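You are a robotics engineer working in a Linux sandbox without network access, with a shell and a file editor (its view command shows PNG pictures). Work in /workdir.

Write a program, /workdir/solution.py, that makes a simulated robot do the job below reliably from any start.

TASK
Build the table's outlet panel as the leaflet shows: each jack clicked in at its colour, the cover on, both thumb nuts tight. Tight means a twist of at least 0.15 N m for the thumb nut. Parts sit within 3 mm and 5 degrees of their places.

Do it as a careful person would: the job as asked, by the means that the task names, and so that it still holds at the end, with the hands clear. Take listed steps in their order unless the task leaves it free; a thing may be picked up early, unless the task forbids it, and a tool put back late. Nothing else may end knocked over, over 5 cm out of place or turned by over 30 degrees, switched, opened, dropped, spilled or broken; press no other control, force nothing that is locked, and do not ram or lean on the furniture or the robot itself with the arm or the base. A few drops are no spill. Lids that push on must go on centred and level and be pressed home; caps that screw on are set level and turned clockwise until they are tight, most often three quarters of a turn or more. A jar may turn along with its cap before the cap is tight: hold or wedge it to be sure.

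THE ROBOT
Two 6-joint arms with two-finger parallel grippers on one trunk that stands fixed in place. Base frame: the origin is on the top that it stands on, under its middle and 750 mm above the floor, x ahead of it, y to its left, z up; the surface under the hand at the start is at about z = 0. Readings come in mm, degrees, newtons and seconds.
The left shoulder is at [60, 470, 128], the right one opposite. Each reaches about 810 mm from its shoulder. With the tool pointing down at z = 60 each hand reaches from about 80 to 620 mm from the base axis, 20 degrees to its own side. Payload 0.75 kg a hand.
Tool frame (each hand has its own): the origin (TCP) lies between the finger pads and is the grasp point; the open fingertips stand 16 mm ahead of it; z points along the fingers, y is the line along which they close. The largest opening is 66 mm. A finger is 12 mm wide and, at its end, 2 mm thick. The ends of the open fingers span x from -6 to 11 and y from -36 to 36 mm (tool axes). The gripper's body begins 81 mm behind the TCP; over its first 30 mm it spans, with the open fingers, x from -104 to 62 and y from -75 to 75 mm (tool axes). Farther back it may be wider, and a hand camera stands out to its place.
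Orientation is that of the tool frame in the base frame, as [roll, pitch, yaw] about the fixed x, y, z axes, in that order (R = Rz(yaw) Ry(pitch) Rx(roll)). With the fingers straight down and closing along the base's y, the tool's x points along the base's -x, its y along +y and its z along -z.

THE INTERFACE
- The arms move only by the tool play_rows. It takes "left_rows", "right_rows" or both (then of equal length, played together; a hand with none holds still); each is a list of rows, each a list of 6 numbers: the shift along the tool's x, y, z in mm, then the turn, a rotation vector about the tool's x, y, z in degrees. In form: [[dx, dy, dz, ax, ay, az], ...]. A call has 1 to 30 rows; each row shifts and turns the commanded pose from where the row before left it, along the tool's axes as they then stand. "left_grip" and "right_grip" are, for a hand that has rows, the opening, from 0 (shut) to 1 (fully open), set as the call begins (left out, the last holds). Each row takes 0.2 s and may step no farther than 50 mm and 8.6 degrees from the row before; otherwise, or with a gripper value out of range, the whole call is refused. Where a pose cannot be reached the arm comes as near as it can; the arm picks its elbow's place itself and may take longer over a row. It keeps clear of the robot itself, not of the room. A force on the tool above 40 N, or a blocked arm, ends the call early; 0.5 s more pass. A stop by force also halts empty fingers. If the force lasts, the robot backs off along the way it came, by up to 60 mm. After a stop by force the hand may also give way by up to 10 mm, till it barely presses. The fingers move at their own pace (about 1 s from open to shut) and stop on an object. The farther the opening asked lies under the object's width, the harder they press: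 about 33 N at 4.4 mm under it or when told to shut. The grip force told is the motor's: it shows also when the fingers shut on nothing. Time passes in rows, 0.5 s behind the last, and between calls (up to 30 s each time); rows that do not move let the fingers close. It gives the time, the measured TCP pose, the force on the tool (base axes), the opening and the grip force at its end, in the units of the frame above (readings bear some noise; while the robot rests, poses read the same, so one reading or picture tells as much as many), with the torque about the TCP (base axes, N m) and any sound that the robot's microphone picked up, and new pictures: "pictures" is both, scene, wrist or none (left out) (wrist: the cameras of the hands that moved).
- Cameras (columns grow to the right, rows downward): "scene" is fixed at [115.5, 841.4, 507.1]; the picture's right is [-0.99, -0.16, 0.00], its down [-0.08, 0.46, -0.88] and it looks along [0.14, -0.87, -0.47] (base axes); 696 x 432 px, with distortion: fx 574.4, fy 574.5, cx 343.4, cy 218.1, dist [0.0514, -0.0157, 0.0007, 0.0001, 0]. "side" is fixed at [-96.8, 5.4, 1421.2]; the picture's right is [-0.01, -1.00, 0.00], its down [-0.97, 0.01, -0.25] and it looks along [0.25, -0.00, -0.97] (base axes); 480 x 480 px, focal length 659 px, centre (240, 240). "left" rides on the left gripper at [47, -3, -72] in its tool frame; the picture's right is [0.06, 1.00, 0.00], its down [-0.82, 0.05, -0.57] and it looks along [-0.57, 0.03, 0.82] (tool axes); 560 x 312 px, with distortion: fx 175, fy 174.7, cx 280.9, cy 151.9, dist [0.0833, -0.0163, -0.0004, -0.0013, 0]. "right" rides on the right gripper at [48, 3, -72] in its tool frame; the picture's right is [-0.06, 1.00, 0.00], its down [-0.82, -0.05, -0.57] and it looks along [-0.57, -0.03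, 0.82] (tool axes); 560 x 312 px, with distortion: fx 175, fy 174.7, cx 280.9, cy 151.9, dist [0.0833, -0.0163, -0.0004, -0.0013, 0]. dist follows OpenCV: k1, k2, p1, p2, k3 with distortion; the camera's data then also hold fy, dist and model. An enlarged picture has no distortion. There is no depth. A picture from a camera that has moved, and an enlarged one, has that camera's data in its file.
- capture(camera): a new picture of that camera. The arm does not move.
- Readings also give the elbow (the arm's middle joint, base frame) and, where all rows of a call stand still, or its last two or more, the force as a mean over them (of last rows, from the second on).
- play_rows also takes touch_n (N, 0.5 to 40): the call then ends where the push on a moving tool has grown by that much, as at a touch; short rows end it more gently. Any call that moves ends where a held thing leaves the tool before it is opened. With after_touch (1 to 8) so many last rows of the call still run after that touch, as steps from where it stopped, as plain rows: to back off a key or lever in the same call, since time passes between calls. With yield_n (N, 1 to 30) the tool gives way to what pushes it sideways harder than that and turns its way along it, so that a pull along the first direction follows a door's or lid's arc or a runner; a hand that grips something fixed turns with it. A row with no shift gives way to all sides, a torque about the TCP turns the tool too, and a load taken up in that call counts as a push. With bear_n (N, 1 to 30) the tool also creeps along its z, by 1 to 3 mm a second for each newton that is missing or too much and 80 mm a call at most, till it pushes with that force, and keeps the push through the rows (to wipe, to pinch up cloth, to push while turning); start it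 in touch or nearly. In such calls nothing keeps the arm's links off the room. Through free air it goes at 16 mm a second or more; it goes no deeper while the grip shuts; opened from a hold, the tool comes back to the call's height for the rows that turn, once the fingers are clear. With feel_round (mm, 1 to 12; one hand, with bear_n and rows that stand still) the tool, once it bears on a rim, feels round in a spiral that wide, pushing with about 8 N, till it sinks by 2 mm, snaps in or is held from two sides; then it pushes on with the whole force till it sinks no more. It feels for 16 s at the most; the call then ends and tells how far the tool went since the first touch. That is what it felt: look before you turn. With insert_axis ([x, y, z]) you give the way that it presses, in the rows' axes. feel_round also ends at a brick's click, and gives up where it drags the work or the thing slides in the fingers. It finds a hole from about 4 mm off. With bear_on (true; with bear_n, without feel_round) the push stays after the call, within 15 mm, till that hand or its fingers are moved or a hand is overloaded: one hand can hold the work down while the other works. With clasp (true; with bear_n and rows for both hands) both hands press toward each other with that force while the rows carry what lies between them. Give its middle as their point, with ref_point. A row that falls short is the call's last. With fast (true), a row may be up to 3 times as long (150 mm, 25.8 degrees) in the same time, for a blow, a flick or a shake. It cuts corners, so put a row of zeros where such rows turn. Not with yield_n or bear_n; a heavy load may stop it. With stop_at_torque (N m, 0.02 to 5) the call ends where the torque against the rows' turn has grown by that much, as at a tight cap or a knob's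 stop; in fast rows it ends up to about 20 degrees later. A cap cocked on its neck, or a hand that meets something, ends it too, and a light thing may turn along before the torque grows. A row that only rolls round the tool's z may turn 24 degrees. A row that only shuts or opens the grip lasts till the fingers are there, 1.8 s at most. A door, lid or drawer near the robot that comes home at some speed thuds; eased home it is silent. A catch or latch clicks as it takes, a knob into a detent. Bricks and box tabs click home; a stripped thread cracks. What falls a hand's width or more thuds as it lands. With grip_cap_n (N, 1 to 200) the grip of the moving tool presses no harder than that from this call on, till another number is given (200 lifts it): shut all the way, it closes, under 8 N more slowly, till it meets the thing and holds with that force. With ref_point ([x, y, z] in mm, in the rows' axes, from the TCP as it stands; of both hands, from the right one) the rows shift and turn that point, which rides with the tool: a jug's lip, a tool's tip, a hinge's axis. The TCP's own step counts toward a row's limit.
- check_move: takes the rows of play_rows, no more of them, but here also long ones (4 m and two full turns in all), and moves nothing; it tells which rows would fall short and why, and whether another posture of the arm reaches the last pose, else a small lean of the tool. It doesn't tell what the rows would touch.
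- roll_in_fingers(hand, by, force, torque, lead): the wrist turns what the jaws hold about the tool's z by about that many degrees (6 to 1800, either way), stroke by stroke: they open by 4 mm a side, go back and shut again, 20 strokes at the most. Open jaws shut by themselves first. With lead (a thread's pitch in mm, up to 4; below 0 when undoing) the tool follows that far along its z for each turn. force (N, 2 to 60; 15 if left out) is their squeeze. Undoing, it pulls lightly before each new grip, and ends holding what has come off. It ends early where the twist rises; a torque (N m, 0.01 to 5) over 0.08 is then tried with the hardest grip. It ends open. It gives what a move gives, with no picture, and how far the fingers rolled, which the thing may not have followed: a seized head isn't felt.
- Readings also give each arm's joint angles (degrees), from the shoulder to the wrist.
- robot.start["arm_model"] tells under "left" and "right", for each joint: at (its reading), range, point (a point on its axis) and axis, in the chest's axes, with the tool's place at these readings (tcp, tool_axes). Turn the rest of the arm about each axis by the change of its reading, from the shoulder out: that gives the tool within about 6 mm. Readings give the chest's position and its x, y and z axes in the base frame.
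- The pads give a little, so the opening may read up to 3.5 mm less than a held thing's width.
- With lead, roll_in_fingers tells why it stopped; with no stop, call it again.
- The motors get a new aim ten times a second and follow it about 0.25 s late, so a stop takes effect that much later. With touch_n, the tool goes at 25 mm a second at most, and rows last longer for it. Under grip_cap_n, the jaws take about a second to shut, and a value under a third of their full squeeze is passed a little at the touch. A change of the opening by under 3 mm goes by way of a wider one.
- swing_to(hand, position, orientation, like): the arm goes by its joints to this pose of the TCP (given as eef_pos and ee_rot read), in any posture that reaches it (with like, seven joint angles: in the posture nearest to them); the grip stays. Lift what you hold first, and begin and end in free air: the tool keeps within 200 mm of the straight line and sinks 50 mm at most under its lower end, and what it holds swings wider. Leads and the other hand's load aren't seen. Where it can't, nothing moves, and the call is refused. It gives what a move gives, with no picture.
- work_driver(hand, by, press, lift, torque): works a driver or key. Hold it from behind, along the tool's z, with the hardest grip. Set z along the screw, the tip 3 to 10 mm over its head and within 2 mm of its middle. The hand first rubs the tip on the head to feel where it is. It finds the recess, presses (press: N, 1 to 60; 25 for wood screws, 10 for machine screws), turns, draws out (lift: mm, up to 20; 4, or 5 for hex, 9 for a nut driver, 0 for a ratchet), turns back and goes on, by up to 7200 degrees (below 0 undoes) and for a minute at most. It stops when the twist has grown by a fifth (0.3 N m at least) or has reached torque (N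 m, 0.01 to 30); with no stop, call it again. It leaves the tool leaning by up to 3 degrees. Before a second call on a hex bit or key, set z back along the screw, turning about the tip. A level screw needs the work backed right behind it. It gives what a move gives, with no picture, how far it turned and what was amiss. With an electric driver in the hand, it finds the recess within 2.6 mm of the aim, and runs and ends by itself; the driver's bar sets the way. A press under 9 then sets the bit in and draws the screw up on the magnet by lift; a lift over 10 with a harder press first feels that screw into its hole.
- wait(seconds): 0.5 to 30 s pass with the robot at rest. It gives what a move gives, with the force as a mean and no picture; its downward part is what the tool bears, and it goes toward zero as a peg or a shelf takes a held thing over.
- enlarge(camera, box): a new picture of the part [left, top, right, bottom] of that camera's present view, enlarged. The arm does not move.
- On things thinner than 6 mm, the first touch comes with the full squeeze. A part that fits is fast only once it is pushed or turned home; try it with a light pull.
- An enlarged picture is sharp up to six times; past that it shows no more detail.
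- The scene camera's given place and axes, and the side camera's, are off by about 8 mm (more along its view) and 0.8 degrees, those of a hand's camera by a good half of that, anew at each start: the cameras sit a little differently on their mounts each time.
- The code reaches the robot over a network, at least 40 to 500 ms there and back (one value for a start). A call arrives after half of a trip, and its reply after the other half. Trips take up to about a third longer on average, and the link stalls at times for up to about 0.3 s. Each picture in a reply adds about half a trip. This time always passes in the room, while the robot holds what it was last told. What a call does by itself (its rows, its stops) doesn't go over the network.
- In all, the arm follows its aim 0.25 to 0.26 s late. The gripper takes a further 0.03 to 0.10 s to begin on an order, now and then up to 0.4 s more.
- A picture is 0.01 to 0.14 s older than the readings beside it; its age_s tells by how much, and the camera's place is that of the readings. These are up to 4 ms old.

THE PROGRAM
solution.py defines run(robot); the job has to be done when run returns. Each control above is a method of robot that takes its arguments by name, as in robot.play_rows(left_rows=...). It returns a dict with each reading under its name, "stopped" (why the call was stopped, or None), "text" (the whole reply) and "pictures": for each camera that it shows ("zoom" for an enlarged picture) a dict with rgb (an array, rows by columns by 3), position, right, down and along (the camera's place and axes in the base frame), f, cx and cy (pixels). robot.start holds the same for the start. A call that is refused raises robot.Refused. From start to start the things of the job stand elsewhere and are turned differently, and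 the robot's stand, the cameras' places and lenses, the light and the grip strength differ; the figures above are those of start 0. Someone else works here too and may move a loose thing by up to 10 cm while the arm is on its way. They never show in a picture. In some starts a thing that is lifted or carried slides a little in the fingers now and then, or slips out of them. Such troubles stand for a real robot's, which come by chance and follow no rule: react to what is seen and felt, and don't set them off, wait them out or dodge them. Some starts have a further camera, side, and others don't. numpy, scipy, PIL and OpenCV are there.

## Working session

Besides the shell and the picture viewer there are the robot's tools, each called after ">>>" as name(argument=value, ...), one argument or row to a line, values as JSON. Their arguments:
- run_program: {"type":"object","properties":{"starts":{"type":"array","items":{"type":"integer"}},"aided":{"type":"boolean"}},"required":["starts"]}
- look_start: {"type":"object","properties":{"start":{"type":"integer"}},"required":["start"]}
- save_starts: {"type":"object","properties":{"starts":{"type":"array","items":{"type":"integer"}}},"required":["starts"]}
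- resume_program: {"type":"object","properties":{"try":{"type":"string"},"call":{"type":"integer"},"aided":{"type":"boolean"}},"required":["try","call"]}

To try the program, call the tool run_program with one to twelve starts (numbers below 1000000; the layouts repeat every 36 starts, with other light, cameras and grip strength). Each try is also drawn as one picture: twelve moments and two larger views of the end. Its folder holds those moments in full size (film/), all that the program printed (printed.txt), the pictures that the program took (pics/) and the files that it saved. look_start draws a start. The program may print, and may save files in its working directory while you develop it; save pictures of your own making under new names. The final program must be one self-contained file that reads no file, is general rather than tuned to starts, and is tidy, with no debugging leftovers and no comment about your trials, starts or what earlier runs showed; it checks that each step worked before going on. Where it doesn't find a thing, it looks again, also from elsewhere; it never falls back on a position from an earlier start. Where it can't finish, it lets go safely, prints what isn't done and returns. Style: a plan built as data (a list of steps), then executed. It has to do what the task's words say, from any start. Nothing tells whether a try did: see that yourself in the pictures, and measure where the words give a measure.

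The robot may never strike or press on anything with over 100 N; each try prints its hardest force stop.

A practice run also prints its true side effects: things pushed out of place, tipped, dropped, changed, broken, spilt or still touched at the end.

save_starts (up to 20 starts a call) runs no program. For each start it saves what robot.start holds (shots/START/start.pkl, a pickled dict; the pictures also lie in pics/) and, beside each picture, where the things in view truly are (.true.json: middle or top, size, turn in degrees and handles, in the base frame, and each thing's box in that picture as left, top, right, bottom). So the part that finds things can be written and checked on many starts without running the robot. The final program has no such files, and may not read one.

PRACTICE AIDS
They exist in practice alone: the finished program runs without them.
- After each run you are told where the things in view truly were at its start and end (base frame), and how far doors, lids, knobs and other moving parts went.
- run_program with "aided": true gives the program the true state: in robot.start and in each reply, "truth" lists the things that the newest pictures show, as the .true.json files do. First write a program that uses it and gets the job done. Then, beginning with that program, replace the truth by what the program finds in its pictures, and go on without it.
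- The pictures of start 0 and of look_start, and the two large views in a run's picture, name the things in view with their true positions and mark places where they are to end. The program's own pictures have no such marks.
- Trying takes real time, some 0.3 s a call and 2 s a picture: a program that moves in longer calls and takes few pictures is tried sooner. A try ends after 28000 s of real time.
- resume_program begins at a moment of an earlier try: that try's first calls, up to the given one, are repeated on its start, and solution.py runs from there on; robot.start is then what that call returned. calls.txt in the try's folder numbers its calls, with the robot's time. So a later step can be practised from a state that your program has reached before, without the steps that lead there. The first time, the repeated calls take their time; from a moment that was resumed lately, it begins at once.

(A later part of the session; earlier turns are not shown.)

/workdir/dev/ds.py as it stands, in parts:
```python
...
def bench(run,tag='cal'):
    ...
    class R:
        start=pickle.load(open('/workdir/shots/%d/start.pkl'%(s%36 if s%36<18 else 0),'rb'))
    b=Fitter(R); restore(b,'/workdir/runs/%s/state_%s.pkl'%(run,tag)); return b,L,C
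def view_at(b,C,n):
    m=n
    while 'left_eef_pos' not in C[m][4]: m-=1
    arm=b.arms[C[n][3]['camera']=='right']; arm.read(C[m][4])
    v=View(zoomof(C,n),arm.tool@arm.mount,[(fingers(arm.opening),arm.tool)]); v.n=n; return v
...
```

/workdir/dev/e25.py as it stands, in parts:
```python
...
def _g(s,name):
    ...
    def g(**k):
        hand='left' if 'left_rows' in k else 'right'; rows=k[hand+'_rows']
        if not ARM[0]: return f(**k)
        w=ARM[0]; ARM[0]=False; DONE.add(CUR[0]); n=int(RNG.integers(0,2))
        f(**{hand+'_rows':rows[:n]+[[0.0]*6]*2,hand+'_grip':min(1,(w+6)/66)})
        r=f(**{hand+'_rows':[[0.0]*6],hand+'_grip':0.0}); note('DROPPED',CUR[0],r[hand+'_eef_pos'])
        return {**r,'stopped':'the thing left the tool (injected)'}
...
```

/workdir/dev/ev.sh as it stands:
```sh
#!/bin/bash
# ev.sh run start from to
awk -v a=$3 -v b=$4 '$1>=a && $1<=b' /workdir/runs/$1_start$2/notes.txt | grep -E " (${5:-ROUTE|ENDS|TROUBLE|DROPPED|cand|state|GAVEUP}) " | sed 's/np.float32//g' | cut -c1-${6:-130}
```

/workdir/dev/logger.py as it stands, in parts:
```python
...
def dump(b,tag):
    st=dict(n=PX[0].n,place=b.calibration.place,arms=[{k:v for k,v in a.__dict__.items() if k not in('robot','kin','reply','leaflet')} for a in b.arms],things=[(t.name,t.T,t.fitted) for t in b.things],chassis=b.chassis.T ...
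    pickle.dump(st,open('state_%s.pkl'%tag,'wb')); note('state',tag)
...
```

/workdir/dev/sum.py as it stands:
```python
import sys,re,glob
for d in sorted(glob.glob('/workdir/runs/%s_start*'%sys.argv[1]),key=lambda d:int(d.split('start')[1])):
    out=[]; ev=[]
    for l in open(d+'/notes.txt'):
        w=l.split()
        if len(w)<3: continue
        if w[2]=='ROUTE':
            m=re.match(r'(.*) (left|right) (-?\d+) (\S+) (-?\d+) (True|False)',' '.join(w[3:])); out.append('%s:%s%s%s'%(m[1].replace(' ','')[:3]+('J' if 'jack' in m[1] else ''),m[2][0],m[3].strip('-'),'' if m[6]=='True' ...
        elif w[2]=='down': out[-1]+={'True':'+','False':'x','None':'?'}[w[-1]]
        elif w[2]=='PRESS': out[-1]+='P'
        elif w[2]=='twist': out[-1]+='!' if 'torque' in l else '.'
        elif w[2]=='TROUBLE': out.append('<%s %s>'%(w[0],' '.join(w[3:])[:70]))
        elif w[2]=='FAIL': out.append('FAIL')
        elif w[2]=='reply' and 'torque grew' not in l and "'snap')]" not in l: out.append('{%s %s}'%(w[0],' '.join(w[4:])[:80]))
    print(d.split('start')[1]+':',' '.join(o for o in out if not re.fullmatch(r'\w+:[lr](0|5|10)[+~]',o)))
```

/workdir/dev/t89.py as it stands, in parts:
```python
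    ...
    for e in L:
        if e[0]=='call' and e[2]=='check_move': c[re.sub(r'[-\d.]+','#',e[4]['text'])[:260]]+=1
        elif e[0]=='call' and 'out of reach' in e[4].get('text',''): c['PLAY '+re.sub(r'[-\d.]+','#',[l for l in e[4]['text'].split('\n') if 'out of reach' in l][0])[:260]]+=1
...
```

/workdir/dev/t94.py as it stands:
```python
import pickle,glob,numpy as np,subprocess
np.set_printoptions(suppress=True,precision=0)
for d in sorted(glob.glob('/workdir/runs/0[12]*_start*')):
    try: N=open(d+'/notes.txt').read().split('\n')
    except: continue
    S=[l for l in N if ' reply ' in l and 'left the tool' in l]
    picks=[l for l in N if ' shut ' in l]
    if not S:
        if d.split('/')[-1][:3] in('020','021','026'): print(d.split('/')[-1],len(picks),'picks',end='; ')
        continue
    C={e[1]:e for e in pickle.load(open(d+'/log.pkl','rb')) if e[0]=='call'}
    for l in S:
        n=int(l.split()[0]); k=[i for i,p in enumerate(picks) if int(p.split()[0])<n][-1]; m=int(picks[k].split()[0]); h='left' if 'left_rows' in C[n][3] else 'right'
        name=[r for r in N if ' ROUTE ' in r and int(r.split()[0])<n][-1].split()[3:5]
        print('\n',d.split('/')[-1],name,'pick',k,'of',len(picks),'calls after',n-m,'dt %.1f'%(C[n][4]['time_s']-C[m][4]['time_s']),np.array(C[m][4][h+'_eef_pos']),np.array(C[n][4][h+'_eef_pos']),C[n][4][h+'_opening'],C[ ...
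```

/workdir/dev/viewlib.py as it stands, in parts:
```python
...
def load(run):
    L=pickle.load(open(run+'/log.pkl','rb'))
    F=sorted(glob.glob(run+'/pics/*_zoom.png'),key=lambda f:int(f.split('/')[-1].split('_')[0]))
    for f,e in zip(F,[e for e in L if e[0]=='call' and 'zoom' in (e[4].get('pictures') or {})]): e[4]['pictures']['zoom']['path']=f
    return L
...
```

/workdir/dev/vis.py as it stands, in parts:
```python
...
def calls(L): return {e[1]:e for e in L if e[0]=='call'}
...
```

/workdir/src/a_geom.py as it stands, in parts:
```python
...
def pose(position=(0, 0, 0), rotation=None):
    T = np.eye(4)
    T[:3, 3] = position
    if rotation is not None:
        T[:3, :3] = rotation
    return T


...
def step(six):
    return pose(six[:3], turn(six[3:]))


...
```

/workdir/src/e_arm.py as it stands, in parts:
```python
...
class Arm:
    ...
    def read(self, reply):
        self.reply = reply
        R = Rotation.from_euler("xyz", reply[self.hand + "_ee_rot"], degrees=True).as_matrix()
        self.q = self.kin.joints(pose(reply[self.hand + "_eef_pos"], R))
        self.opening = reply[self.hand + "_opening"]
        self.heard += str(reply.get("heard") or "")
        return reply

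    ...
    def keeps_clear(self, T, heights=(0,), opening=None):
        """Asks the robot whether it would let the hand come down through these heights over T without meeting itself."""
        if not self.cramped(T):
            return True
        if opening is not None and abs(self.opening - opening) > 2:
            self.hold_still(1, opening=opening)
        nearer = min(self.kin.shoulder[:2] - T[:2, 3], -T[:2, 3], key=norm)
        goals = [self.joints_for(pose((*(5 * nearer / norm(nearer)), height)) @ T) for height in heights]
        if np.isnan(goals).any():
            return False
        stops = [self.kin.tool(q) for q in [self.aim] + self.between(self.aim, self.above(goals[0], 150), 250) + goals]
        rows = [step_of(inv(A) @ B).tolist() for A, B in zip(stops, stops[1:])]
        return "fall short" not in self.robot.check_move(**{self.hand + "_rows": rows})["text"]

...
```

>>> run_program(
  starts=[6,9,10,11,12,13,14,15,16,17],
)

```text
start 6: the program ran to its end; ended at 2258 s after 1397 calls; force stops 0; side effects: none; picture: runs/027_start6/film.png
truly, at the start (base frame, mm): outlet chassis middle [398.0, -22.0, 27.0], turned -95.0 degrees; mains module middle [469.0, 326.0, 23.0], turned -136.0 degrees; jack carrier middle [319.0, 297.0, 23.0], turned -175.0 degrees; video module middle [510.0, 72.0, 18.0], turned -15.0 degrees; jack carrier middle [384.0, 364.0, 23.0], turned -90.0 degrees; fuse module middle [490.0, 241.0, 23.0], turned -174.0 degrees; mains module middle [76.0, 263.0, 18.0], turned 104.0 degrees; blank module middle [202.0, 226.0, 18.0], turned 65.0 degrees; charger module middle [206.0, 175.0, 18.0], turned -76.0 degrees; barrier middle [305.0, 224.0, 21.0], turned -90.0 degrees; end block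 middle [219.0, -209.0, 16.0], turned -180.0 degrees; end block middle [460.0, -458.0, 16.0], turned -152.0 degrees; outlet cover middle [291.0, -31.0, 12.0], turned -91.0 degrees; data jack middle [300.0, -351.0, 18.0], turned -90.0 degrees; data jack middle [300.0, -267.0, 18.0], turned -90.0 degrees; data jack middle [333.0, -472.0, 13.0], turned 5.0 degrees
truly, at the end (base frame, mm): outlet chassis middle [393.0, -21.0, 27.0], turned -95.0 degrees; mains module middle [403.0, 102.0, 26.0], turned 85.0 degrees; jack carrier middle [388.0, -73.0, 26.0], turned -95.0 degrees; video module middle [392.0, -37.0, 26.0], turned -95.0 degrees; jack carrier middle [384.0, -120.0, 26.0], turned -95.0 degrees; fuse module middle [396.0, 19.0, 26.0], turned -95.0 degrees; mains module middle [399.0, 55.0, 26.0], turned 85.0 degrees; blank module middle [381.0, -156.0, 26.0], turned -95.0 degrees; charger module middle [394.0, -6.0, 26.0], turned 85.0 degrees; barrier middle [393.0, -21.0, 24.0], turned 85.0 degrees; end block middle [407.0, 146.0, 24.0], turned 85.0 degrees; end block middle [379.0, -188.0, 24.0], turned 85.0 degrees; outlet cover middle [393.0, -22.0, 31.0], turned 85.0 degrees; data jack middle [392.0, -62.0, 40.0], turned 85.0 degrees; data jack middle [390.0, -84.0, 40.0], turned 85.0 degrees; data jack middle [388.0, -109.0, 40.0], turned -95.0 degrees
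The outlet panel is built.
t 2257.8 3115 420 329 MB

start 9: the program ran to its end; ended at 2028 s after 1169 calls; force stops 0; side effects: none; picture: runs/027_start9/film.png
truly, at the start (base frame, mm): outlet chassis middle [349.0, -80.0, 27.0], turned -92.0 degrees; mains module middle [310.0, 256.0, 23.0], turned -62.0 degrees; jack carrier middle [237.0, 230.0, 23.0], turned -161.0 degrees; video module middle [139.0, 89.0, 18.0], turned -90.0 degrees; jack carrier middle [502.0, 169.0, 18.0], turned -34.0 degrees; fuse module middle [125.0, 29.0, 18.0], turned 115.0 degrees; mains module middle [330.0, 180.0, 23.0], turned -90.0 degrees; blank module middle [67.0, 210.0, 18.0], turned -176.0 degrees; charger module middle [118.0, 241.0, 18.0], turned 151.0 degrees; barrier middle [250.0, 180.0, 21.0], turned -90.0 degrees; end block middle [48.0, -348.0, 16.0], turned -48.0 degrees; end block middle [245.0, -529.0, 16.0], turned -25.0 degrees; outlet cover middle [242.0, -78.0, 12.0], turned -90.0 degrees; data jack middle [250.0, -401.0, 18.0], turned -90.0 degrees; data jack middle [53.0, -194.0, 13.0], turned -176.0 degrees; data jack middle [392.0, -532.0, 13.0], turned -60.0 degrees
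truly, at the end (base frame, mm): outlet chassis middle [347.0, -81.0, 27.0], turned -93.0 degrees; mains module middle [351.0, -4.0, 26.0], turned 87.0 degrees; jack carrier middle [344.0, -132.0, 26.0], turned -93.0 degrees; video module middle [346.0, -97.0, 26.0], turned -93.0 degrees; jack carrier middle [341.0, -179.0, 26.0], turned -93.0 degrees; fuse module middle [349.0, -40.0, 26.0], turned -93.0 degrees; mains module middle [353.0, 44.0, 26.0], turned 87.0 degrees; blank module middle [339.0, -215.0, 26.0], turned 87.0 degrees; charger module middle [348.0, -65.0, 26.0], turned -93.0 degrees; barrier middle [347.0, -81.0, 24.0], turned 87.0 degrees; end block middle [355.0, 87.0, 24.0], turned 87.0 degrees; end block middle [338.0, -248.0, 24.0], turned 87.0 degrees; outlet cover middle [347.0, -81.0, 31.0], turned 87.0 degrees; data jack middle [347.0, -121.0, 40.0], turned 86.0 degrees; data jack middle [346.0, -143.0, 40.0], turned 87.0 degrees; data jack middle [345.0, -168.0, 40.0], turned 87.0 degrees
Trouble: the right arm was stopped: stopped in row 6 (right hand): the held thing left the tool; the commanded pose is now the measured one.
GAVE UP 16 cap
Stopped: cap. Not fitted: nut, nut.
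t 2028.0 3608 758 350 MB

start 10: the program ran to its end; ended at 2221 s after 1280 calls; force stops 0; side effects: none; picture: runs/027_start10/film.png
truly, at the start (base frame, mm): outlet chassis middle [384.0, -22.0, 27.0], turned -89.0 degrees; mains module middle [460.0, 370.0, 23.0], turned -90.0 degrees; jack carrier middle [356.0, 326.0, 23.0], turned 92.0 degrees; video module middle [206.0, -37.0, 18.0], turned 27.0 degrees; jack carrier middle [291.0, 343.0, 23.0], turned -57.0 degrees; fuse module middle [468.0, 242.0, 23.0], turned -143.0 degrees; mains module middle [201.0, 164.0, 18.0], turned 96.0 degrees; blank module middle [205.0, 355.0, 18.0], turned -21.0 degrees; charger module middle [128.0, 267.0, 18.0], turned 176.0 degrees; barrier middle [300.0, 230.0, 21.0], turned -90.0 degrees; end block middle [497.0, -173.0, 16.0], turned 10.0 degrees; end block middle [443.0, -472.0, 16.0], turned 115.0 degrees; outlet cover middle [290.0, -20.0, 12.0], turned -90.0 degrees; data jack middle [164.0, -355.0, 13.0], turned -123.0 degrees; data jack middle [270.0, -272.0, 18.0], turned 107.0 degrees; data jack middle [221.0, -461.0, 13.0], turned 106.0 degrees
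truly, at the end (base frame, mm): outlet chassis middle [380.0, -22.0, 27.0], turned -89.0 degrees; mains module middle [379.0, 55.0, 26.0], turned 91.0 degrees; jack carrier middle [382.0, -73.0, 26.0], turned -88.0 degrees; video module middle [381.0, -37.0, 26.0], turned -89.0 degrees; jack carrier middle [383.0, -121.0, 26.0], turned -89.0 degrees; fuse module middle [380.0, 19.0, 26.0], turned -89.0 degrees; mains module middle [378.0, 103.0, 26.0], turned -89.0 degrees; blank module middle [384.0, -157.0, 26.0], turned -89.0 degrees; charger module middle [380.0, -6.0, 26.0], turned 91.0 degrees; barrier middle [381.0, -22.0, 24.0], turned 92.0 degrees; end block middle [385.0, -189.0, 24.0], turned -89.0 degrees; end block middle [376.0, 146.0, 24.0], turned -88.0 degrees; outlet cover middle [381.0, -21.0, 31.0], turned 92.0 degrees; data jack middle [385.0, -62.0, 40.0], turned 92.0 degrees; data jack middle [385.0, -84.0, 40.0], turned -88.0 degrees; data jack middle [386.0, -109.0, 40.0], turned -88.0 degrees
The outlet panel is built.
t 2220.5 2973 395 296 MB

start 11: the program ran to its end; ended at 1718 s after 808 calls; force stops 0; side effects: none; picture: runs/027_start11/film.png
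truly, at the start (base frame, mm): outlet chassis middle [376.0, -32.0, 27.0], turned -90.0 degrees; mains module middle [378.0, 373.0, 23.0], turned 97.0 degrees; jack carrier middle [538.0, 290.0, 18.0], turned 5.0 degrees; video module middle [156.0, 306.0, 18.0], turned 51.0 degrees; jack carrier middle [301.0, 295.0, 23.0], turned -47.0 degrees; fuse module middle [477.0, 347.0, 23.0], turned -44.0 degrees; mains module middle [474.0, 97.0, 18.0], turned -7.0 degrees; blank module middle [300.0, 370.0, 23.0], turned -90.0 degrees; charger module middle [181.0, 219.0, 18.0], turned 30.0 degrees; barrier middle [300.0, 230.0, 21.0], turned -90.0 degrees; end block middle [489.0, -78.0, 16.0], turned 105.0 degrees; end block middle [111.0, -338.0, 16.0], turned 156.0 degrees; outlet cover middle [283.0, -21.0, 12.0], turned -89.0 degrees; data jack middle [239.0, -366.0, 9.0], turned 90.0 degrees; data jack middle [208.0, -232.0, 13.0], turned -143.0 degrees; data jack middle [314.0, -409.0, 18.0], turned -89.0 degrees
truly, at the end (base frame, mm): outlet chassis middle [376.0, -32.0, 27.0], turned -90.0 degrees; mains module middle [376.0, 92.0, 26.0], turned -90.0 degrees; jack carrier middle [376.0, -84.0, 26.0], turned -90.0 degrees; video module middle [376.0, -48.0, 26.0], turned -90.0 degrees; jack carrier middle [377.0, -131.0, 26.0], turned -90.0 degrees; fuse module middle [376.0, 9.0, 26.0], turned 90.0 degrees; mains module middle [376.0, 44.0, 26.0], turned 90.0 degrees; blank module middle [376.0, -167.0, 26.0], turned 90.0 degrees; charger module middle [376.0, -17.0, 26.0], turned -90.0 degrees; barrier middle [376.0, -32.0, 24.0], turned 90.0 degrees; end block middle [489.0, -78.0, 16.0], turned 105.0 degrees; end block middle [111.0, -338.0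, 16.0], turned 156.0 degrees; outlet cover middle [283.0, -21.0, 12.0], turned -89.0 degrees; data jack middle [239.0, -366.0, 9.0], turned 90.0 degrees; data jack middle [208.0, -232.0, 13.0], turned -143.0 degrees; data jack middle [314.0, -409.0, 18.0], turned -89.0 degrees
Trouble: the left arm was stopped: stopped in row 7 (left hand): the held thing left the tool; the commanded pose is now the measured one.
GAVE UP 9 cap
Stopped: cap. Not fitted: red jack, yellow jack, blue jack, green jack, end block, end block, cover, nut, nut.
t 1718.0 3612 953 276 MB

start 12: the program ran to its end; ended at 2559 s after 1555 calls; force stops 0; side effects: none; picture: runs/027_start12/film.png
truly, at the start (base frame, mm): outlet chassis middle [401.0, -61.0, 27.0], turned -90.0 degrees; mains module middle [184.0, 365.0, 18.0], turned -163.0 degrees; jack carrier middle [161.0, 117.0, 18.0], turned 30.0 degrees; video module middle [379.0, 299.0, 23.0], turned 149.0 degrees; jack carrier middle [87.0, 203.0, 18.0], turned -170.0 degrees; fuse module middle [291.0, 297.0, 23.0], turned 7.0 degrees; mains module middle [374.0, 170.0, 23.0], turned -175.0 degrees; blank module middle [209.0, 248.0, 18.0], turned -6.0 degrees; charger module middle [304.0, 215.0, 23.0], turned -79.0 degrees; barrier middle [300.0, 180.0, 21.0], turned -90.0 degrees; end block middle [208.0, -289.0, 16.0], turned 124.0 degrees; end block middle [207.0, -523.0, 16.0], turned -96.0 degrees; outlet cover middle [294.0, -66.0, 12.0], turned -95.0 degrees; data jack middle [300.0, -401.0, 18.0], turned -90.0 degrees; data jack middle [333.0, -343.0, 18.0], turned 42.0 degrees; data jack middle [327.0, -450.0, 18.0], turned 121.0 degrees
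truly, at the end (base frame, mm): outlet chassis middle [396.0, -61.0, 27.0], turned -89.0 degrees; mains module middle [395.0, 16.0, 26.0], turned -89.0 degrees; jack carrier middle [396.0, -113.0, 26.0], turned -89.0 degrees; video module middle [396.0, -77.0, 26.0], turned -89.0 degrees; jack carrier middle [397.0, -160.0, 26.0], turned -89.0 degrees; fuse module middle [395.0, -21.0, 26.0], turned -89.0 degrees; mains module middle [394.0, 63.0, 26.0], turned 91.0 degrees; blank module middle [397.0, -196.0, 26.0], turned 91.0 degrees; charger module middle [396.0, -45.0, 26.0], turned 90.0 degrees; barrier middle [396.0, -61.0, 24.0], turned 91.0 degrees; end block middle [394.0, 107.0, 24.0], turned -89.0 degrees; outlet cover middle [395.0, -62.0, 31.0], turned -89.0 degrees; data jack middle [399.0, -102.0, 40.0], turned -89.0 degrees; data jack middle [400.0, -124.0, 40.0], turned 91.0 degrees; data jack middle [400.0, -149.0, 40.0], turned -89.0 degrees; data jack middle [400.0, -171.0, 40.0], turned -89.0 degrees
Trouble: the black carrier is not where it was expected.
GAVE UP 17 cap
Stopped: cap. Not fitted: nut.
t 2558.7 3609 508 299 MB

start 13: the program ran to its end; ended at 2171 s after 1147 calls; force stops 0; side effects: none; picture: runs/027_start13/film.png
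truly, at the start (base frame, mm): outlet chassis middle [361.0, -165.0, 27.0], turned -85.0 degrees; mains module middle [145.0, 46.0, 18.0], turned 140.0 degrees; jack carrier middle [324.0, 197.0, 23.0], turned 56.0 degrees; video module middle [383.0, 164.0, 23.0], turned 165.0 degrees; jack carrier middle [498.0, 228.0, 18.0], turned 10.0 degrees; fuse module middle [493.0, 165.0, 18.0], turned -73.0 degrees; mains module middle [311.0, 123.0, 23.0], turned 157.0 degrees; blank module middle [250.0, 220.0, 23.0], turned -90.0 degrees; charger module middle [114.0, 198.0, 18.0], turned 30.0 degrees; barrier middle [250.0, 80.0, 21.0], turned -90.0 degrees; end block middle [357.0, -442.0, 21.0], turned 103.0 degrees; end block middle [509.0, -469.0, 16.0], turned 45.0 degrees; outlet cover middle [243.0, -168.0, 12.0], turned -93.0 degrees; data jack middle [250.0, -501.0, 18.0], turned -90.0 degrees; data jack middle [180.0, -367.0, 13.0], turned -180.0 degrees; data jack middle [265.0, -631.0, 13.0], turned 130.0 degrees
truly, at the end (base frame, mm): outlet chassis middle [361.0, -165.0, 27.0], turned -85.0 degrees; mains module middle [350.0, -42.0, 26.0], turned -85.0 degrees; jack carrier middle [365.0, -217.0, 26.0], turned -85.0 degrees; video module middle [363.0, -180.0, 26.0], turned -85.0 degrees; jack carrier middle [371.0, -264.0, 26.0], turned -84.0 degrees; fuse module middle [358.0, -125.0, 26.0], turned 95.0 degrees; mains module middle [354.0, -89.0, 26.0], turned -85.0 degrees; blank module middle [374.0, -300.0, 26.0], turned 95.0 degrees; charger module middle [360.0, -149.0, 26.0], turned -85.0 degrees; barrier middle [361.0, -165.0, 24.0], turned 95.0 degrees; end block middle [357.0, -442.0, 21.0], turned 103.0 degrees; end block middle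 [509.0, -469.0, 16.0], turned 45.0 degrees; outlet cover middle [243.0, -168.0, 12.0], turned -93.0 degrees; data jack middle [367.0, -206.0, 40.0], turned 95.0 degrees; data jack middle [180.0, 2.0, 8.0], turned 3.0 degrees; data jack middle [265.0, -631.0, 13.0], turned 130.0 degrees
Trouble: the charger is not where it was expected.
Trouble: the right arm was stopped: stopped in row 17 (right hand): the held thing left the tool; the commanded pose is now the measured one.
Trouble: the yellow jack does not go in.
GAVE UP 10 cap
GAVE UP 11 cap
Stopped: cap. Not fitted: blue jack, green jack, end block, end block, cover, nut, nut.
t 2170.5 3607 765 376 MB

start 14: the program ran to its end; ended at 2100 s after 1252 calls; force stops 0; side effects: none; picture: runs/027_start14/film.png
truly, at the start (base frame, mm): outlet chassis middle [350.0, -70.0, 27.0], turned -90.0 degrees; mains module middle [347.0, 320.0, 23.0], turned -152.0 degrees; jack carrier middle [440.0, 25.0, 18.0], turned 14.0 degrees; video module middle [139.0, -21.0, 18.0], turned 1.0 degrees; jack carrier middle [158.0, 284.0, 18.0], turned -74.0 degrees; fuse module middle [293.0, 256.0, 23.0], turned -81.0 degrees; mains module middle [169.0, -136.0, 18.0], turned -99.0 degrees; blank module middle [132.0, 184.0, 18.0], turned 177.0 degrees; charger module middle [173.0, 91.0, 18.0], turned -57.0 degrees; barrier middle [255.0, 178.0, 21.0], turned -89.0 degrees; end block middle [487.0, -349.0, 16.0], turned 28.0 degrees; end block middle [95.0, -235.0, 16.0], turned -29.0 degrees; outlet cover middle [249.0, -80.0, 12.0], turned -89.0 degrees; data jack middle [280.0, -411.0, 18.0], turned 139.0 degrees; data jack middle [223.0, -326.0, 18.0], turned 163.0 degrees; data jack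 middle [295.0, -522.0, 13.0], turned -24.0 degrees
truly, at the end (base frame, mm): outlet chassis middle [350.0, -70.0, 27.0], turned -90.0 degrees; mains module middle [350.0, 54.0, 26.0], turned 90.0 degrees; jack carrier middle [350.0, -122.0, 26.0], turned -90.0 degrees; video module middle [350.0, -85.0, 26.0], turned -90.0 degrees; jack carrier middle [350.0, -169.0, 26.0], turned -90.0 degrees; fuse module middle [351.0, -30.0, 26.0], turned -90.0 degrees; mains module middle [351.0, 7.0, 26.0], turned -90.0 degrees; blank module middle [350.0, -205.0, 26.0], turned 90.0 degrees; charger module middle [350.0, -54.0, 26.0], turned -90.0 degrees; barrier middle [350.0, -70.0, 24.0], turned 90.0 degrees; end block middle [487.0, -349.0, 16.0], turned 28.0 degrees; end block middle [165.0, 20.0, 16.0], turned -179.0 degrees; outlet cover middle [250.0, -80.0, 12.0], turned -88.0 degrees; data jack middle [353.0, -111.0, 40.0], turned -90.0 degrees; data jack middle [353.0, -133.0, 40.0], turned -89.0 degrees; data jack middle [353.0, -158.0, 40.0], turned 90.0 degrees
Trouble: the right arm was stopped: stopped in row 14 (right hand): the held thing left the tool; the commanded pose is now the measured one.
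GAVE UP 13 cap
GAVE UP 14 cap
Stopped: cap. Not fitted: end block, cover, nut, nut.
t 2099.5 3624 743 326 MB

start 15: the program ran to its end; ended at 1993 s after 953 calls; force stops 0; side effects: none; picture: runs/027_start15/film.png
truly, at the start (base frame, mm): outlet chassis middle [409.0, -30.0, 27.0], turned -89.0 degrees; mains module middle [550.0, 358.0, 18.0], turned 159.0 degrees; jack carrier middle [460.0, 300.0, 23.0], turned -90.0 degrees; video module middle [493.0, 168.0, 18.0], turned -90.0 degrees; jack carrier middle [302.0, 270.0, 23.0], turned 180.0 degrees; fuse module middle [556.0, 263.0, 18.0], turned -53.0 degrees; mains module middle [208.0, 20.0, 18.0], turned -5.0 degrees; blank module middle [200.0, 144.0, 18.0], turned -36.0 degrees; charger module middle [111.0, 193.0, 18.0], turned -169.0 degrees; barrier middle [300.0, 230.0, 21.0], turned -90.0 degrees; end block middle [560.0, -305.0, 16.0], turned -123.0 degrees; end block middle [140.0, -341.0, 16.0], turned -29.0 degrees; outlet cover middle [304.0, -21.0, 12.0], turned -86.0 degrees; data jack middle [293.0, -381.0, 18.0], turned -85.0 degrees; data jack middle [322.0, -314.0, 18.0], turned 48.0 degrees; data jack middle [339.0, -424.0, 18.0], turned 151.0 degrees
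truly, at the end (base frame, mm): outlet chassis middle [409.0, -30.0, 27.0], turned -89.0 degrees; mains module middle [407.0, 47.0, 26.0], turned 91.0 degrees; jack carrier middle [409.0, -81.0, 26.0], turned -90.0 degrees; video module middle [409.0, -45.0, 26.0], turned -89.0 degrees; jack carrier middle [309.0, -74.0, 32.0], turned -86.0 degrees; fuse module middle [409.0, 11.0, 26.0], turned -90.0 degrees; mains module middle [408.0, 95.0, 26.0], turned -89.0 degrees; blank module middle [410.0, -165.0, 26.0], turned 91.0 degrees; charger module middle [409.0, -15.0, 26.0], turned 91.0 degrees; barrier middle [409.0, -30.0, 24.0], turned 91.0 degrees; end block middle [560.0, -305.0, 16.0], turned -123.0 degrees; end block middle [140.0, -341.0, 16.0], turned -29.0 degrees; outlet cover middle [304.0, -21.0, 12.0], turned -86.0 degrees; data jack middle [293.0, -381.0, 18.0], turned -85.0 degrees; data jack middle [322.0, -314.0, 18.0], turned 48.0 degrees; data jack middle [339.0, -424.0, 18.0], turned 151.0 degrees
Trouble: the right arm was stopped: stopped in row 13 (right hand): the held thing left the tool; the commanded pose is now the measured one.
Trouble: the black carrier was not found.
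GAVE UP 8 cap
Stopped: cap. Not fitted: black carrier, red jack, yellow jack, blue jack, green jack, end block, end block, cover, nut, nut.
t 1992.2 3660 896 379 MB

start 16: the program ran to its end; ended at 2242 s after 1394 calls; force stops 0; side effects: none; picture: runs/027_start16/film.png
truly, at the start (base frame, mm): outlet chassis middle [397.0, -25.0, 27.0], turned -90.0 degrees; mains module middle [181.0, 243.0, 18.0], turned 147.0 degrees; jack carrier middle [421.0, 240.0, 23.0], turned -150.0 degrees; video module middle [521.0, -11.0, 18.0], turned 178.0 degrees; jack carrier middle [408.0, 376.0, 23.0], turned 6.0 degrees; fuse module middle [542.0, 287.0, 18.0], turned 90.0 degrees; mains module middle [486.0, 116.0, 18.0], turned -98.0 degrees; blank module middle [159.0, 336.0, 18.0], turned 155.0 degrees; charger module middle [290.0, 385.0, 23.0], turned 111.0 degrees; barrier middle [300.0, 230.0, 21.0], turned -90.0 degrees; end block middle [231.0, -462.0, 16.0], turned -46.0 degrees; end block middle [482.0, -133.0, 16.0], turned -173.0 degrees; outlet cover middle [227.0, -21.0, 12.0], turned 84.0 degrees; data jack middle [243.0, -346.0, 13.0], turned -104.0 degrees; data jack middle [358.0, -319.0, 18.0], turned -84.0 degrees; data jack middle [157.0, -314.0, 13.0], turned -70.0 degrees
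truly, at the end (base frame, mm): outlet chassis middle [392.0, -25.0, 27.0], turned -90.0 degrees; mains module middle [392.0, 99.0, 26.0], turned -90.0 degrees; jack carrier middle [392.0, -76.0, 26.0], turned -90.0 degrees; video module middle [392.0, -40.0, 26.0], turned 90.0 degrees; jack carrier middle [392.0, -124.0, 26.0], turned -90.0 degrees; fuse module middle [392.0, 16.0, 26.0], turned 90.0 degrees; mains module middle [392.0, 52.0, 26.0], turned -90.0 degrees; blank module middle [392.0, -160.0, 26.0], turned -90.0 degrees; charger module middle [392.0, -10.0, 26.0], turned 90.0 degrees; barrier middle [392.0, -25.0, 24.0], turned -90.0 degrees; end block middle [392.0, 143.0, 24.0], turned 90.0 degrees; end block middle [392.0, -193.0, 24.0], turned 90.0 degrees; outlet cover middle [393.0, -24.0, 31.0], turned -90.0 degrees; data jack middle [395.0, -87.0, 40.0], turned 90.0 degrees; data jack middle [395.0, -113.0, 40.0], turned 90.0 degrees; data jack middle [395.0, -135.0, 40.0], turned 90.0 degrees
The outlet panel is built.
t 2241.5 3218 426 296 MB

start 17: the program ran to its end; ended at 2458 s after 1430 calls; force stops 0; side effects: none; picture: runs/027_start17/film.png
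truly, at the start (base frame, mm): outlet chassis middle [393.0, -14.0, 27.0], turned -87.0 degrees; mains module middle [152.0, 152.0, 18.0], turned -77.0 degrees; jack carrier middle [470.0, 294.0, 23.0], turned 0.0 degrees; video module middle [367.0, 330.0, 23.0], turned -98.0 degrees; jack carrier middle [540.0, 333.0, 18.0], turned 91.0 degrees; fuse module middle [132.0, 324.0, 18.0], turned 130.0 degrees; mains module middle [142.0, 32.0, 18.0], turned 98.0 degrees; blank module middle [319.0, 374.0, 23.0], turned 82.0 degrees; charger module middle [114.0, 223.0, 18.0], turned -83.0 degrees; barrier middle [300.0, 230.0, 21.0], turned -90.0 degrees; end block middle [110.0, -333.0, 16.0], turned 113.0 degrees; end block middle [517.0, -180.0, 16.0], turned 30.0 degrees; outlet cover middle [290.0, -20.0, 12.0], turned -90.0 degrees; data jack middle [142.0, -244.0, 13.0], turned -165.0 degrees; data jack middle [151.0, -149.0, 13.0], turned -123.0 degrees; data jack middle [171.0, -365.0, 13.0], turned 35.0 degrees
truly, at the end (base frame, mm): outlet chassis middle [390.0, -15.0, 27.0], turned -88.0 degrees; mains module middle [388.0, 62.0, 26.0], turned 92.0 degrees; jack carrier middle [392.0, -66.0, 26.0], turned -88.0 degrees; video module middle [391.0, -31.0, 26.0], turned 92.0 degrees; jack carrier middle [394.0, -113.0, 26.0], turned -88.0 degrees; fuse module middle [389.0, 25.0, 26.0], turned -88.0 degrees; mains module middle [386.0, 109.0, 26.0], turned -88.0 degrees; blank module middle [395.0, -150.0, 26.0], turned -88.0 degrees; charger module middle [390.0, 1.0, 26.0], turned 92.0 degrees; barrier middle [391.0, -15.0, 24.0], turned 92.0 degrees; end block middle [385.0, 153.0, 24.0], turned -88.0 degrees; end block middle [396.0, -183.0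, 24.0], turned -88.0 degrees; outlet cover middle [391.0, -14.0, 33.0], turned 92.0 degrees; data jack middle [395.0, -55.0, 40.0], turned 92.0 degrees; data jack middle [395.0, -77.0, 40.0], turned 92.0 degrees; data jack middle [397.0, -102.0, 40.0], turned -88.0 degrees
Trouble: the white carrier is not where it was expected.
Trouble: the end block does not go in.
Trouble: the end block does not go in.
Trouble: the fingers met something beside the nut.
Trouble: the fingers met something beside the nut.
GAVE UP 16 cap
Stopped: cap. Not fitted: nut, nut.
t 2457.5 3610 535 423 MB
```

```bash
cd /workdir; python3 dev/sum.py 027 | cut -c1-1200; python3 dev/t94.py | grep -A0 027_
```

```text
6: bar:l15x+ fus:l0xx+ cha:l10x+ vid:l15+ end:r0x+ cov:r5xx+ nut:r0+.......!! nut:l0+.......!!
9: bar:l23+ cha:l15+ bla:l20~ greJ:r50~ end:r20~ cov:r0 {1059 stopped in row 6 (right hand): the held thing left the tool; the commanded pose } <1059 the right arm was stopped: stopped in row 6 (right hand): the held thi> nut:r0+.. FAIL
10: bar:l15+ mai:l0??+ fus:l0x+ yelJ:r0x+ greJ:r0x+ end:r5x+ nut:r0+.......!! nut:l0+.......!
11: cha:l10?x+ vid:l15+ {455 stopped in row 7 (left hand): the held thing left the tool; the commanded pose i} <455 the left arm was stopped: stopped in row 7 (left hand): the held thing> FAIL
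12: bar:l22+ fus:l15+ whi:r15+ <583 the black carrier is not where it was expected> bla:r0x+ end:l0?xxx?xx+ cov:r0xx+ nut:r0+.......!! nut:l0+.......! FAIL
13: mai:r0?+ cha:l1~ cha:r0 <406 the charger is not where it was expected> cha:r20~ yelJ:r10 {740 stopped in row 17 (right hand): the held thing left the tool; the commanded pose} <740 the right arm was stopped: stopped in row 17 (right hand): the held th> yelJ:r0x??xxxxx <964 the yellow jack does not go in> bluJ:r0 FAIL
14: bar:l17+ bla:r0xxx+ greJ:r30~ end:r0 {744 stopped in row 14 (right hand): the held thing left the tool; the commanded pose} <744 the right arm was stopped: stopped in row 14 (right hand): the held th> end:r39~ end:l30~ end:l0xxx FAIL
15: bar:l23+ cha:l15+ bla:l1~ bla:r0 {698 stopped in row 13 (right hand): the held thing left the tool; the commanded pose} <698 the right arm was stopped: stopped in row 13 (right hand): the held th> <842 the black carrier was not found> FAIL
16: bar:l20+ vid:r40~ vid:r0?+ yelJ:r0x+ end:r0x+ end:l0xxx+ nut:r0+.......!! nut:l0+.......!!
17: bar:l15+ mai:l0x+ fus:l0x?+ vid:l15+ <471 the white carrier is not where it was expected> end:r20~ end:r0xxxxxx?? <911 the end block does not go in> end:r0xxxxx+ end:r20~ end:l0xxxxxxxx <1216 the end block does not go in> end:l0?+ nut:r0 <1316 the fingers met something beside the nut> nut:r0 <1330 the fingers met something beside the nut> nut:r0+... FAIL
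 027_start11 ['white', 'carrier'] pick 8 of 13 calls after 1 dt 2.6 [538. 296.  34.] [537. 297.  82.] 0.0 None
--
 027_start13 ['yellow', 'jack'] pick 18 of 20 calls after 2 dt 6.7 [ 184. -363.   38.] [ 367. -218.  120.] 0.1 None
--
 027_start14 ['end', 'block'] pick 17 of 21 calls after 2 dt 5.5 [  89. -238.   33.] [ 162. -213.  116.] 0.1 None
--
 027_start15 ['black', 'carrier'] pick 12 of 13 calls after 4 dt 8.2 [148.   0.  28.] [ 389. -111.  116.] 0.0 None
--
 027_start9 ['cover', 'right'] pick 23 of 26 calls after 2 dt 4.3 [240. -72.  24.] [350. -80. 117.] 0.0 None
```

```bash
cd /workdir; echo 9; dev/ev.sh 027 9 1050 1170; echo 11; dev/ev.sh 027 11 440 810 | head -70
```

```text
9
1059 1791 TROUBLE the right arm was stopped: stopped in row 6 (right hand): the held thing left the tool; the commanded pose is no
1078 1827 cand cover [260.2 -82.6  11.2] 0.78 0.78 0 False
1078 1827 ROUTE cover right 0 51.0 13 True [348.  -82.7] lean 0 0 
1109 1913 state 15
1109 1913 ROUTE nut right 0 24.1 7 True [ 341.4 -251.3] lean 0 0 
1162 2017 GAVEUP 16 cap
11
445 688 ROUTE white carrier left -10 45.0 5 False [170.   0.] lean 0 0 
455 710 TROUBLE the left arm was stopped: stopped in row 7 (left hand): the held thing left the tool; the commanded pose is now th
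468 731 cand white carrier [538.6 291.5  19. ] 0.84 0.84 0 False
474 762 ROUTE white carrier left -10 42.0 3 False [170.   0.] lean 0 0 
495 803 ROUTE white carrier right -5 42.0 2 True [378.7 -82.9] lean 0 0 
520 846 state 7
531 856 ROUTE black carrier left 0 42.0 1 False [170.   0.] lean 0 0 
554 900 ROUTE black carrier right 0 42.0 2 True [ 378.5 -130.3] lean 0 0 
581 947 state 8
587 960 ENDS red jack 0 False 66.6 78.8
801 1419 GAVEUP 9 cap
```

```bash
cd /workdir; echo 13; dev/ev.sh 027 13 730 1150 | head -50;  echo 14; dev/ev.sh 027 14 735 1250 | head -50; echo 15; dev/ev.sh 027 15 690 960 | head -40
```

```text
13
740 1271 TROUBLE the right arm was stopped: stopped in row 17 (right hand): the held thing left the tool; the commanded pose is no
755 1322 cand yellow jack [ 569.1 -318.6   23.6] 0.62 0.19 9 True
757 1328 cand yellow jack [ 556.7 -216.2   18.5] 0.54 0.49 19 True
759 1344 cand yellow jack [308.7 -89.9  17.9] 0.44 0.24 1 False
769 1404 cand yellow jack [ 365.6 -221.6   55.8] 0.69 0.69 0 False
771 1430 cand yellow jack [ 358.1 -236.5   55.2] 0.57 0.58 180 False
871 1595 cand yellow jack [647.4 654.8  10.3] 0.57 0.47 96 True
873 1612 cand yellow jack [640.  620.8  13.1] 0.49 0.48 87 True
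875 1634 cand yellow jack [444.3 443.9  18.9] 0.35 0.35 174 True
875 1634 ROUTE yellow jack right 0 17.0 2 True [ 365.  -229.2] lean 0 0 
964 1822 TROUBLE the yellow jack does not go in
993 1894 cand yellow jack [177.5   1.6   9.7] 0.93 0.93 90 False
996 1920 ENDS yellow jack 0 True 85.9 94.7
1126 2140 GAVEUP 10 cap
1133 2149 state 10
1135 2151 ROUTE blue jack right 0 17.0 1 True [ 367.5 -254.6] lean 0 0 
1140 2160 GAVEUP 11 cap
14
744 1140 TROUBLE the right arm was stopped: stopped in row 14 (right hand): the held thing left the tool; the commanded pose is no
763 1186 cand end block [ 186.  -217.3   17.7] 0.78 0.92 0 False
765 1210 ENDS end block 0 False 73.2 56.7
1109 1799 ROUTE end block right -39 41.8 22 False [162.  -73.9] lean 179 90 
1130 1860 GAVEUP 13 cap
1137 1876 state 13
1141 1882 ROUTE end block left -30 41.8 15 False [170.  20.] lean 90 0 
1167 1929 cand end block [172.2  17.4  16.2] 0.89 0.89 0 False
1171 1965 ENDS end block 0 True 80.9 79.1
1174 1972 ROUTE end block left 0 41.8 3 True [355.4  94.9] lean 0 0 
1238 2076 GAVEUP 14 cap
15
698 1231 TROUBLE the right arm was stopped: stopped in row 13 (right hand): the held thing left the tool; the commanded pose is no
713 1266 cand black carrier [ 412.  -137.8   31.9] 0.40 0.40 106 True
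721 1319 cand black carrier [ 315.1 -149.8   24.6] 0.54 0.47 84 True
723 1351 cand black carrier [ 394.5 -127.9   42.5] 0.44 0.38 3 True
725 1383 cand black carrier [310.  -78.8  39.1] 0.37 0.29 0 False
830 1572 cand black carrier [ 413.8 -140.1   24.7] 0.50 0.25 90 False
833 1586 cand black carrier [ 16.8 -31.9  21. ] 0.38 0.39 169 True
842 1617 cand black carrier [-23.  -11.3  17.9] 0.37 0.39 169 True
842 1617 TROUBLE the black carrier was not found
857 1694 cand black carrier [ 408.6 -136.9   38.7] 0.45 0.42 69 True
865 1752 cand black carrier [ 394.4 -128.3   42.6] 0.51 0.40 19 True
867 1785 cand black carrier [ 314.9 -146.6   27.8] 0.47 0.51 84 True
871 1819 cand black carrier [310.  -78.3  37.6] 0.37 0.33 0 False
946 1950 GAVEUP 8 cap
```

```bash
cd /workdir; cat dev/t89.py; cat > dev/t98.py <<'E'
from ds import *
import sys,re,collections
R=[]
for d in sorted(glob.glob('/workdir/runs/027_start*')):
    L=load(d); C=calls(L); b=None; last=None; cnt=collections.Counter()
    s=int(d.split('start')[1]); st=pickle.load(open('/workdir/shots/%d/start.pkl'%s,'rb'))
    for n,e in C.items():
        if e[2]=='check_move':
            h='left' if 'left_rows' in e[3] else 'right'
            T=pose(last[h+'_eef_pos'],Rotation.from_euler('xyz',last[h+'_ee_rot'],degrees=True).as_matrix())
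            for r in e[3][h+'_rows']: T=T@step(r)
            t=e[4]['text']; bad='fall short' in t
            why=re.findall(r'too near ([a-z ]+)|(other arm)|(trunk)|(own)',t)
            R.append((s,n,h,T,bad,t,last[h+'_opening'])); cnt[bad]+=1
        elif 'left_eef_pos' in e[4]: last=e[4]
    print(s,dict(cnt),end='; ')
pickle.dump(R,open('/tmp/cm.pkl','wb'))
print()
c=collections.Counter(re.sub(r'[-\d.]+','N',r[5])[:330] for r in R if r[4])
for k,v in c.most_common(8): print(v,k)
E
cd dev; python3 t98.py
```

```text
import sys,pickle,collections,re
for s in sys.argv[2:]:
    L=pickle.load(open('/workdir/runs/%s_start%s/log.pkl'%(sys.argv[1],s),'rb')); c=collections.Counter()
    for e in L:
        if e[0]=='call' and e[2]=='check_move': c[re.sub(r'[-\d.]+','#',e[4]['text'])[:260]]+=1
        elif e[0]=='call' and 'out of reach' in e[4].get('text',''): c['PLAY '+re.sub(r'[-\d.]+','#',[l for l in e[4]['text'].split('\n') if 'out of reach' in l][0])[:260]]+=1
    print(s,[(k,sum(1 for e in L if e[0]=='call' and e[2]==k)) for k in('check_move','play_rows','enlarge')])
    for k,v in c.most_common(6): print('  ',v,k)
10 {False: 91}; 11 {False: 274, True: 1}; 12 {False: 131, True: 42}; 13 {False: 184, True: 1}; 14 {False: 293, True: 5}; 15 {False: 156, True: 4}; 16 {False: 105, True: 9}; 17 {False: 109, True: 3}; 6 {False: 99}; 9 {False: 214, True: 16}; 
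19 right hand would fall short: row N, N (row N: the arm would meet the robot's body; short by N mm and N degrees; no clear posture reaches the last pose from here; it does with the tool turned by [N, N, N] degrees about the base axes)
18 right hand would fall short: row N, N, N (row N: the arm would meet the robot's body; short by N mm and N degrees; no clear posture reaches the last pose from here)
15 right hand would fall short: row N, N, N (row N: the arm would meet the robot's body; short by N mm and N degrees; no clear posture reaches the last pose from here; it does with the tool turned by [N, N, N] degrees about the base axes)
12 left hand would fall short: row N (row N: the arm would meet the robot's body; short by N mm and N degrees; no clear posture reaches the last pose from here; it does with the tool turned by [N, N, N] degrees about the base axes)
11 right hand would fall short: row N (row N: the arm would meet the robot's body; short by N mm and N degrees; no clear posture reaches the last pose from here; it does with the tool turned by [N, N, N] degrees about the base axes)
5 left hand would fall short: row N, N (row N: the arm would meet the robot's body; short by N mm and N degrees; no clear posture reaches the last pose from here; it does with the tool turned by [N, N, N] degrees about the base axes)
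1 right hand would fall short: row N (row N: the arm would meet the robot's body; short by N mm and N degrees; no clear posture reaches the last pose from here)
```

```bash
cd /workdir/dev; cat sh.py; python3 - <<'E'
from vis import *
L=load('/workdir/runs/027_start15'); C=calls(L)
print([n for n in C if 695<n<726 and C[n][2]=='enlarge'])
E
```

```text
# sh.py run n n n ... : last zoom picture at or before each call, with the best named fit there
from vis import *
import sys
run=sys.argv[1]; L=load('/workdir/runs/'+run); C=calls(L); ims=[]; raw='raw' in sys.argv
for a in [a for a in sys.argv[2:] if a!='raw']:
    n=int(a)
    while 'zoom' not in (C[n][4].get('pictures') or {}): n-=1
    F=[e for e in L if e[0]=='fit' and e[1]==n and e[2] and e[2]!='chassis']
    if F and not raw:
        e=max(F,key=lambda e:e[5][1]); im=draw(viewof(C,e),[(SHAPES[e[2]],e[5][0])],sc=1)
    else: im=(255*(zoomof(C,n)['rgb']/255.)**.7).astype(np.uint8)
    im=np.ascontiguousarray(im[:312,:560]); cv2.putText(im,str(n),(5,20),0,.6,(255,255,0),2); ims.append(np.pad(im,((0,312-im.shape[0]),(0,560-im.shape[1]),(0,0))))
k=2 if len(ims)<=4 else 3
while len(ims)%k: ims.append(ims[0]*0)
Image.fromarray(np.vstack([np.hstack(ims[i:i+k]) for i in range(0,len(ims),k)])).save('/tmp/a.png')
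[705, 707, 709, 711, 713, 715, 717, 719, 721, 723, 725]
```

```bash
cd /workdir/dev; python3 sh.py 027_start15 raw 707 709 711 721 723 725; python3 - <<'E'
import pickle,numpy as np
np.set_printoptions(suppress=True,precision=0,linewidth=200)
R=pickle.load(open('/tmp/cm.pkl','rb'))
seen=set()
for s,n,h,T,bad,t,o in R:
    if bad:
        k=(s,h,tuple((T[:3,3]/25).round()))
        if k in seen: continue
        seen.add(k); print(s,n,h[0],T[:3,3],'z',(T[:3,2]*100),'x',T[:3,0]*100,round(o))
E
```

```text
11 714 r [ 228. -372.   21.] z [ 65.  -1. -76.] x [-76.   0. -65.] 29
12 189 l [182. 376.  26.] z [-12.   1. -99.] x [-94. -33.  11.] 56
12 781 r [ 197. -526.   30.] z [  -4.   -4. -100.] x [  -8. -100.    4.] 56
12 799 r [ 193. -538.   28.] z [ -1.  38. -92.] x [ 9. 92. 38.] 56
13 727 r [ 175. -372.   33.] z [  -8.    0. -100.] x [-100.   -1.    8.] 31
14 660 r [ 112. -353.   36.] z [-23.  -7. -97.] x [-88. -41.  23.] 31
14 661 r [ 113. -351.   36.] z [-30. -10. -95.] x [-86. -40.  31.] 31
14 767 r [ 188. -236.   26.] z [ 10.  70. -71.] x [ 9. 71. 70.] 56
15 834 r [-20. -18. 128.] z [  1.  13. -99.] x [ 22. -97. -12.] 66
15 836 r [-18. -39. 125.] z [ -3.  29. -96.] x [ 22. -93. -29.] 66
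16 378 l [150. 339.  31.] z [  -8.   -1. -100.] x [41. 91. -4.] 36
16 391 l [160. 339.  38.] z [-25. -50. -83.] x [ 33.  76. -56.] 36
17 1027 r [  95. -328.   27.] z [  5. -14. -99.] x [ 42. -89.  14.] 55
9 683 r [ 167. -349.   21.] z [  -1.    3. -100.] x [-98. -18.   0.] 29
9 925 r [  28. -350.   30.] z [ 15. -27. -95.] x [ 63. -71.  31.] 55
9 930 r [  45. -344.   29.] z [-42. -31. -85.] x [-64. -56.  52.] 44
9 975 r [  40. -306.   30.] z [  -2.    1. -100.] x [-76. -65.   1.] 43
9 989 r [  34. -311.   30.] z [  -2.   -0. -100.] x [76. 65. -2.] 43
```

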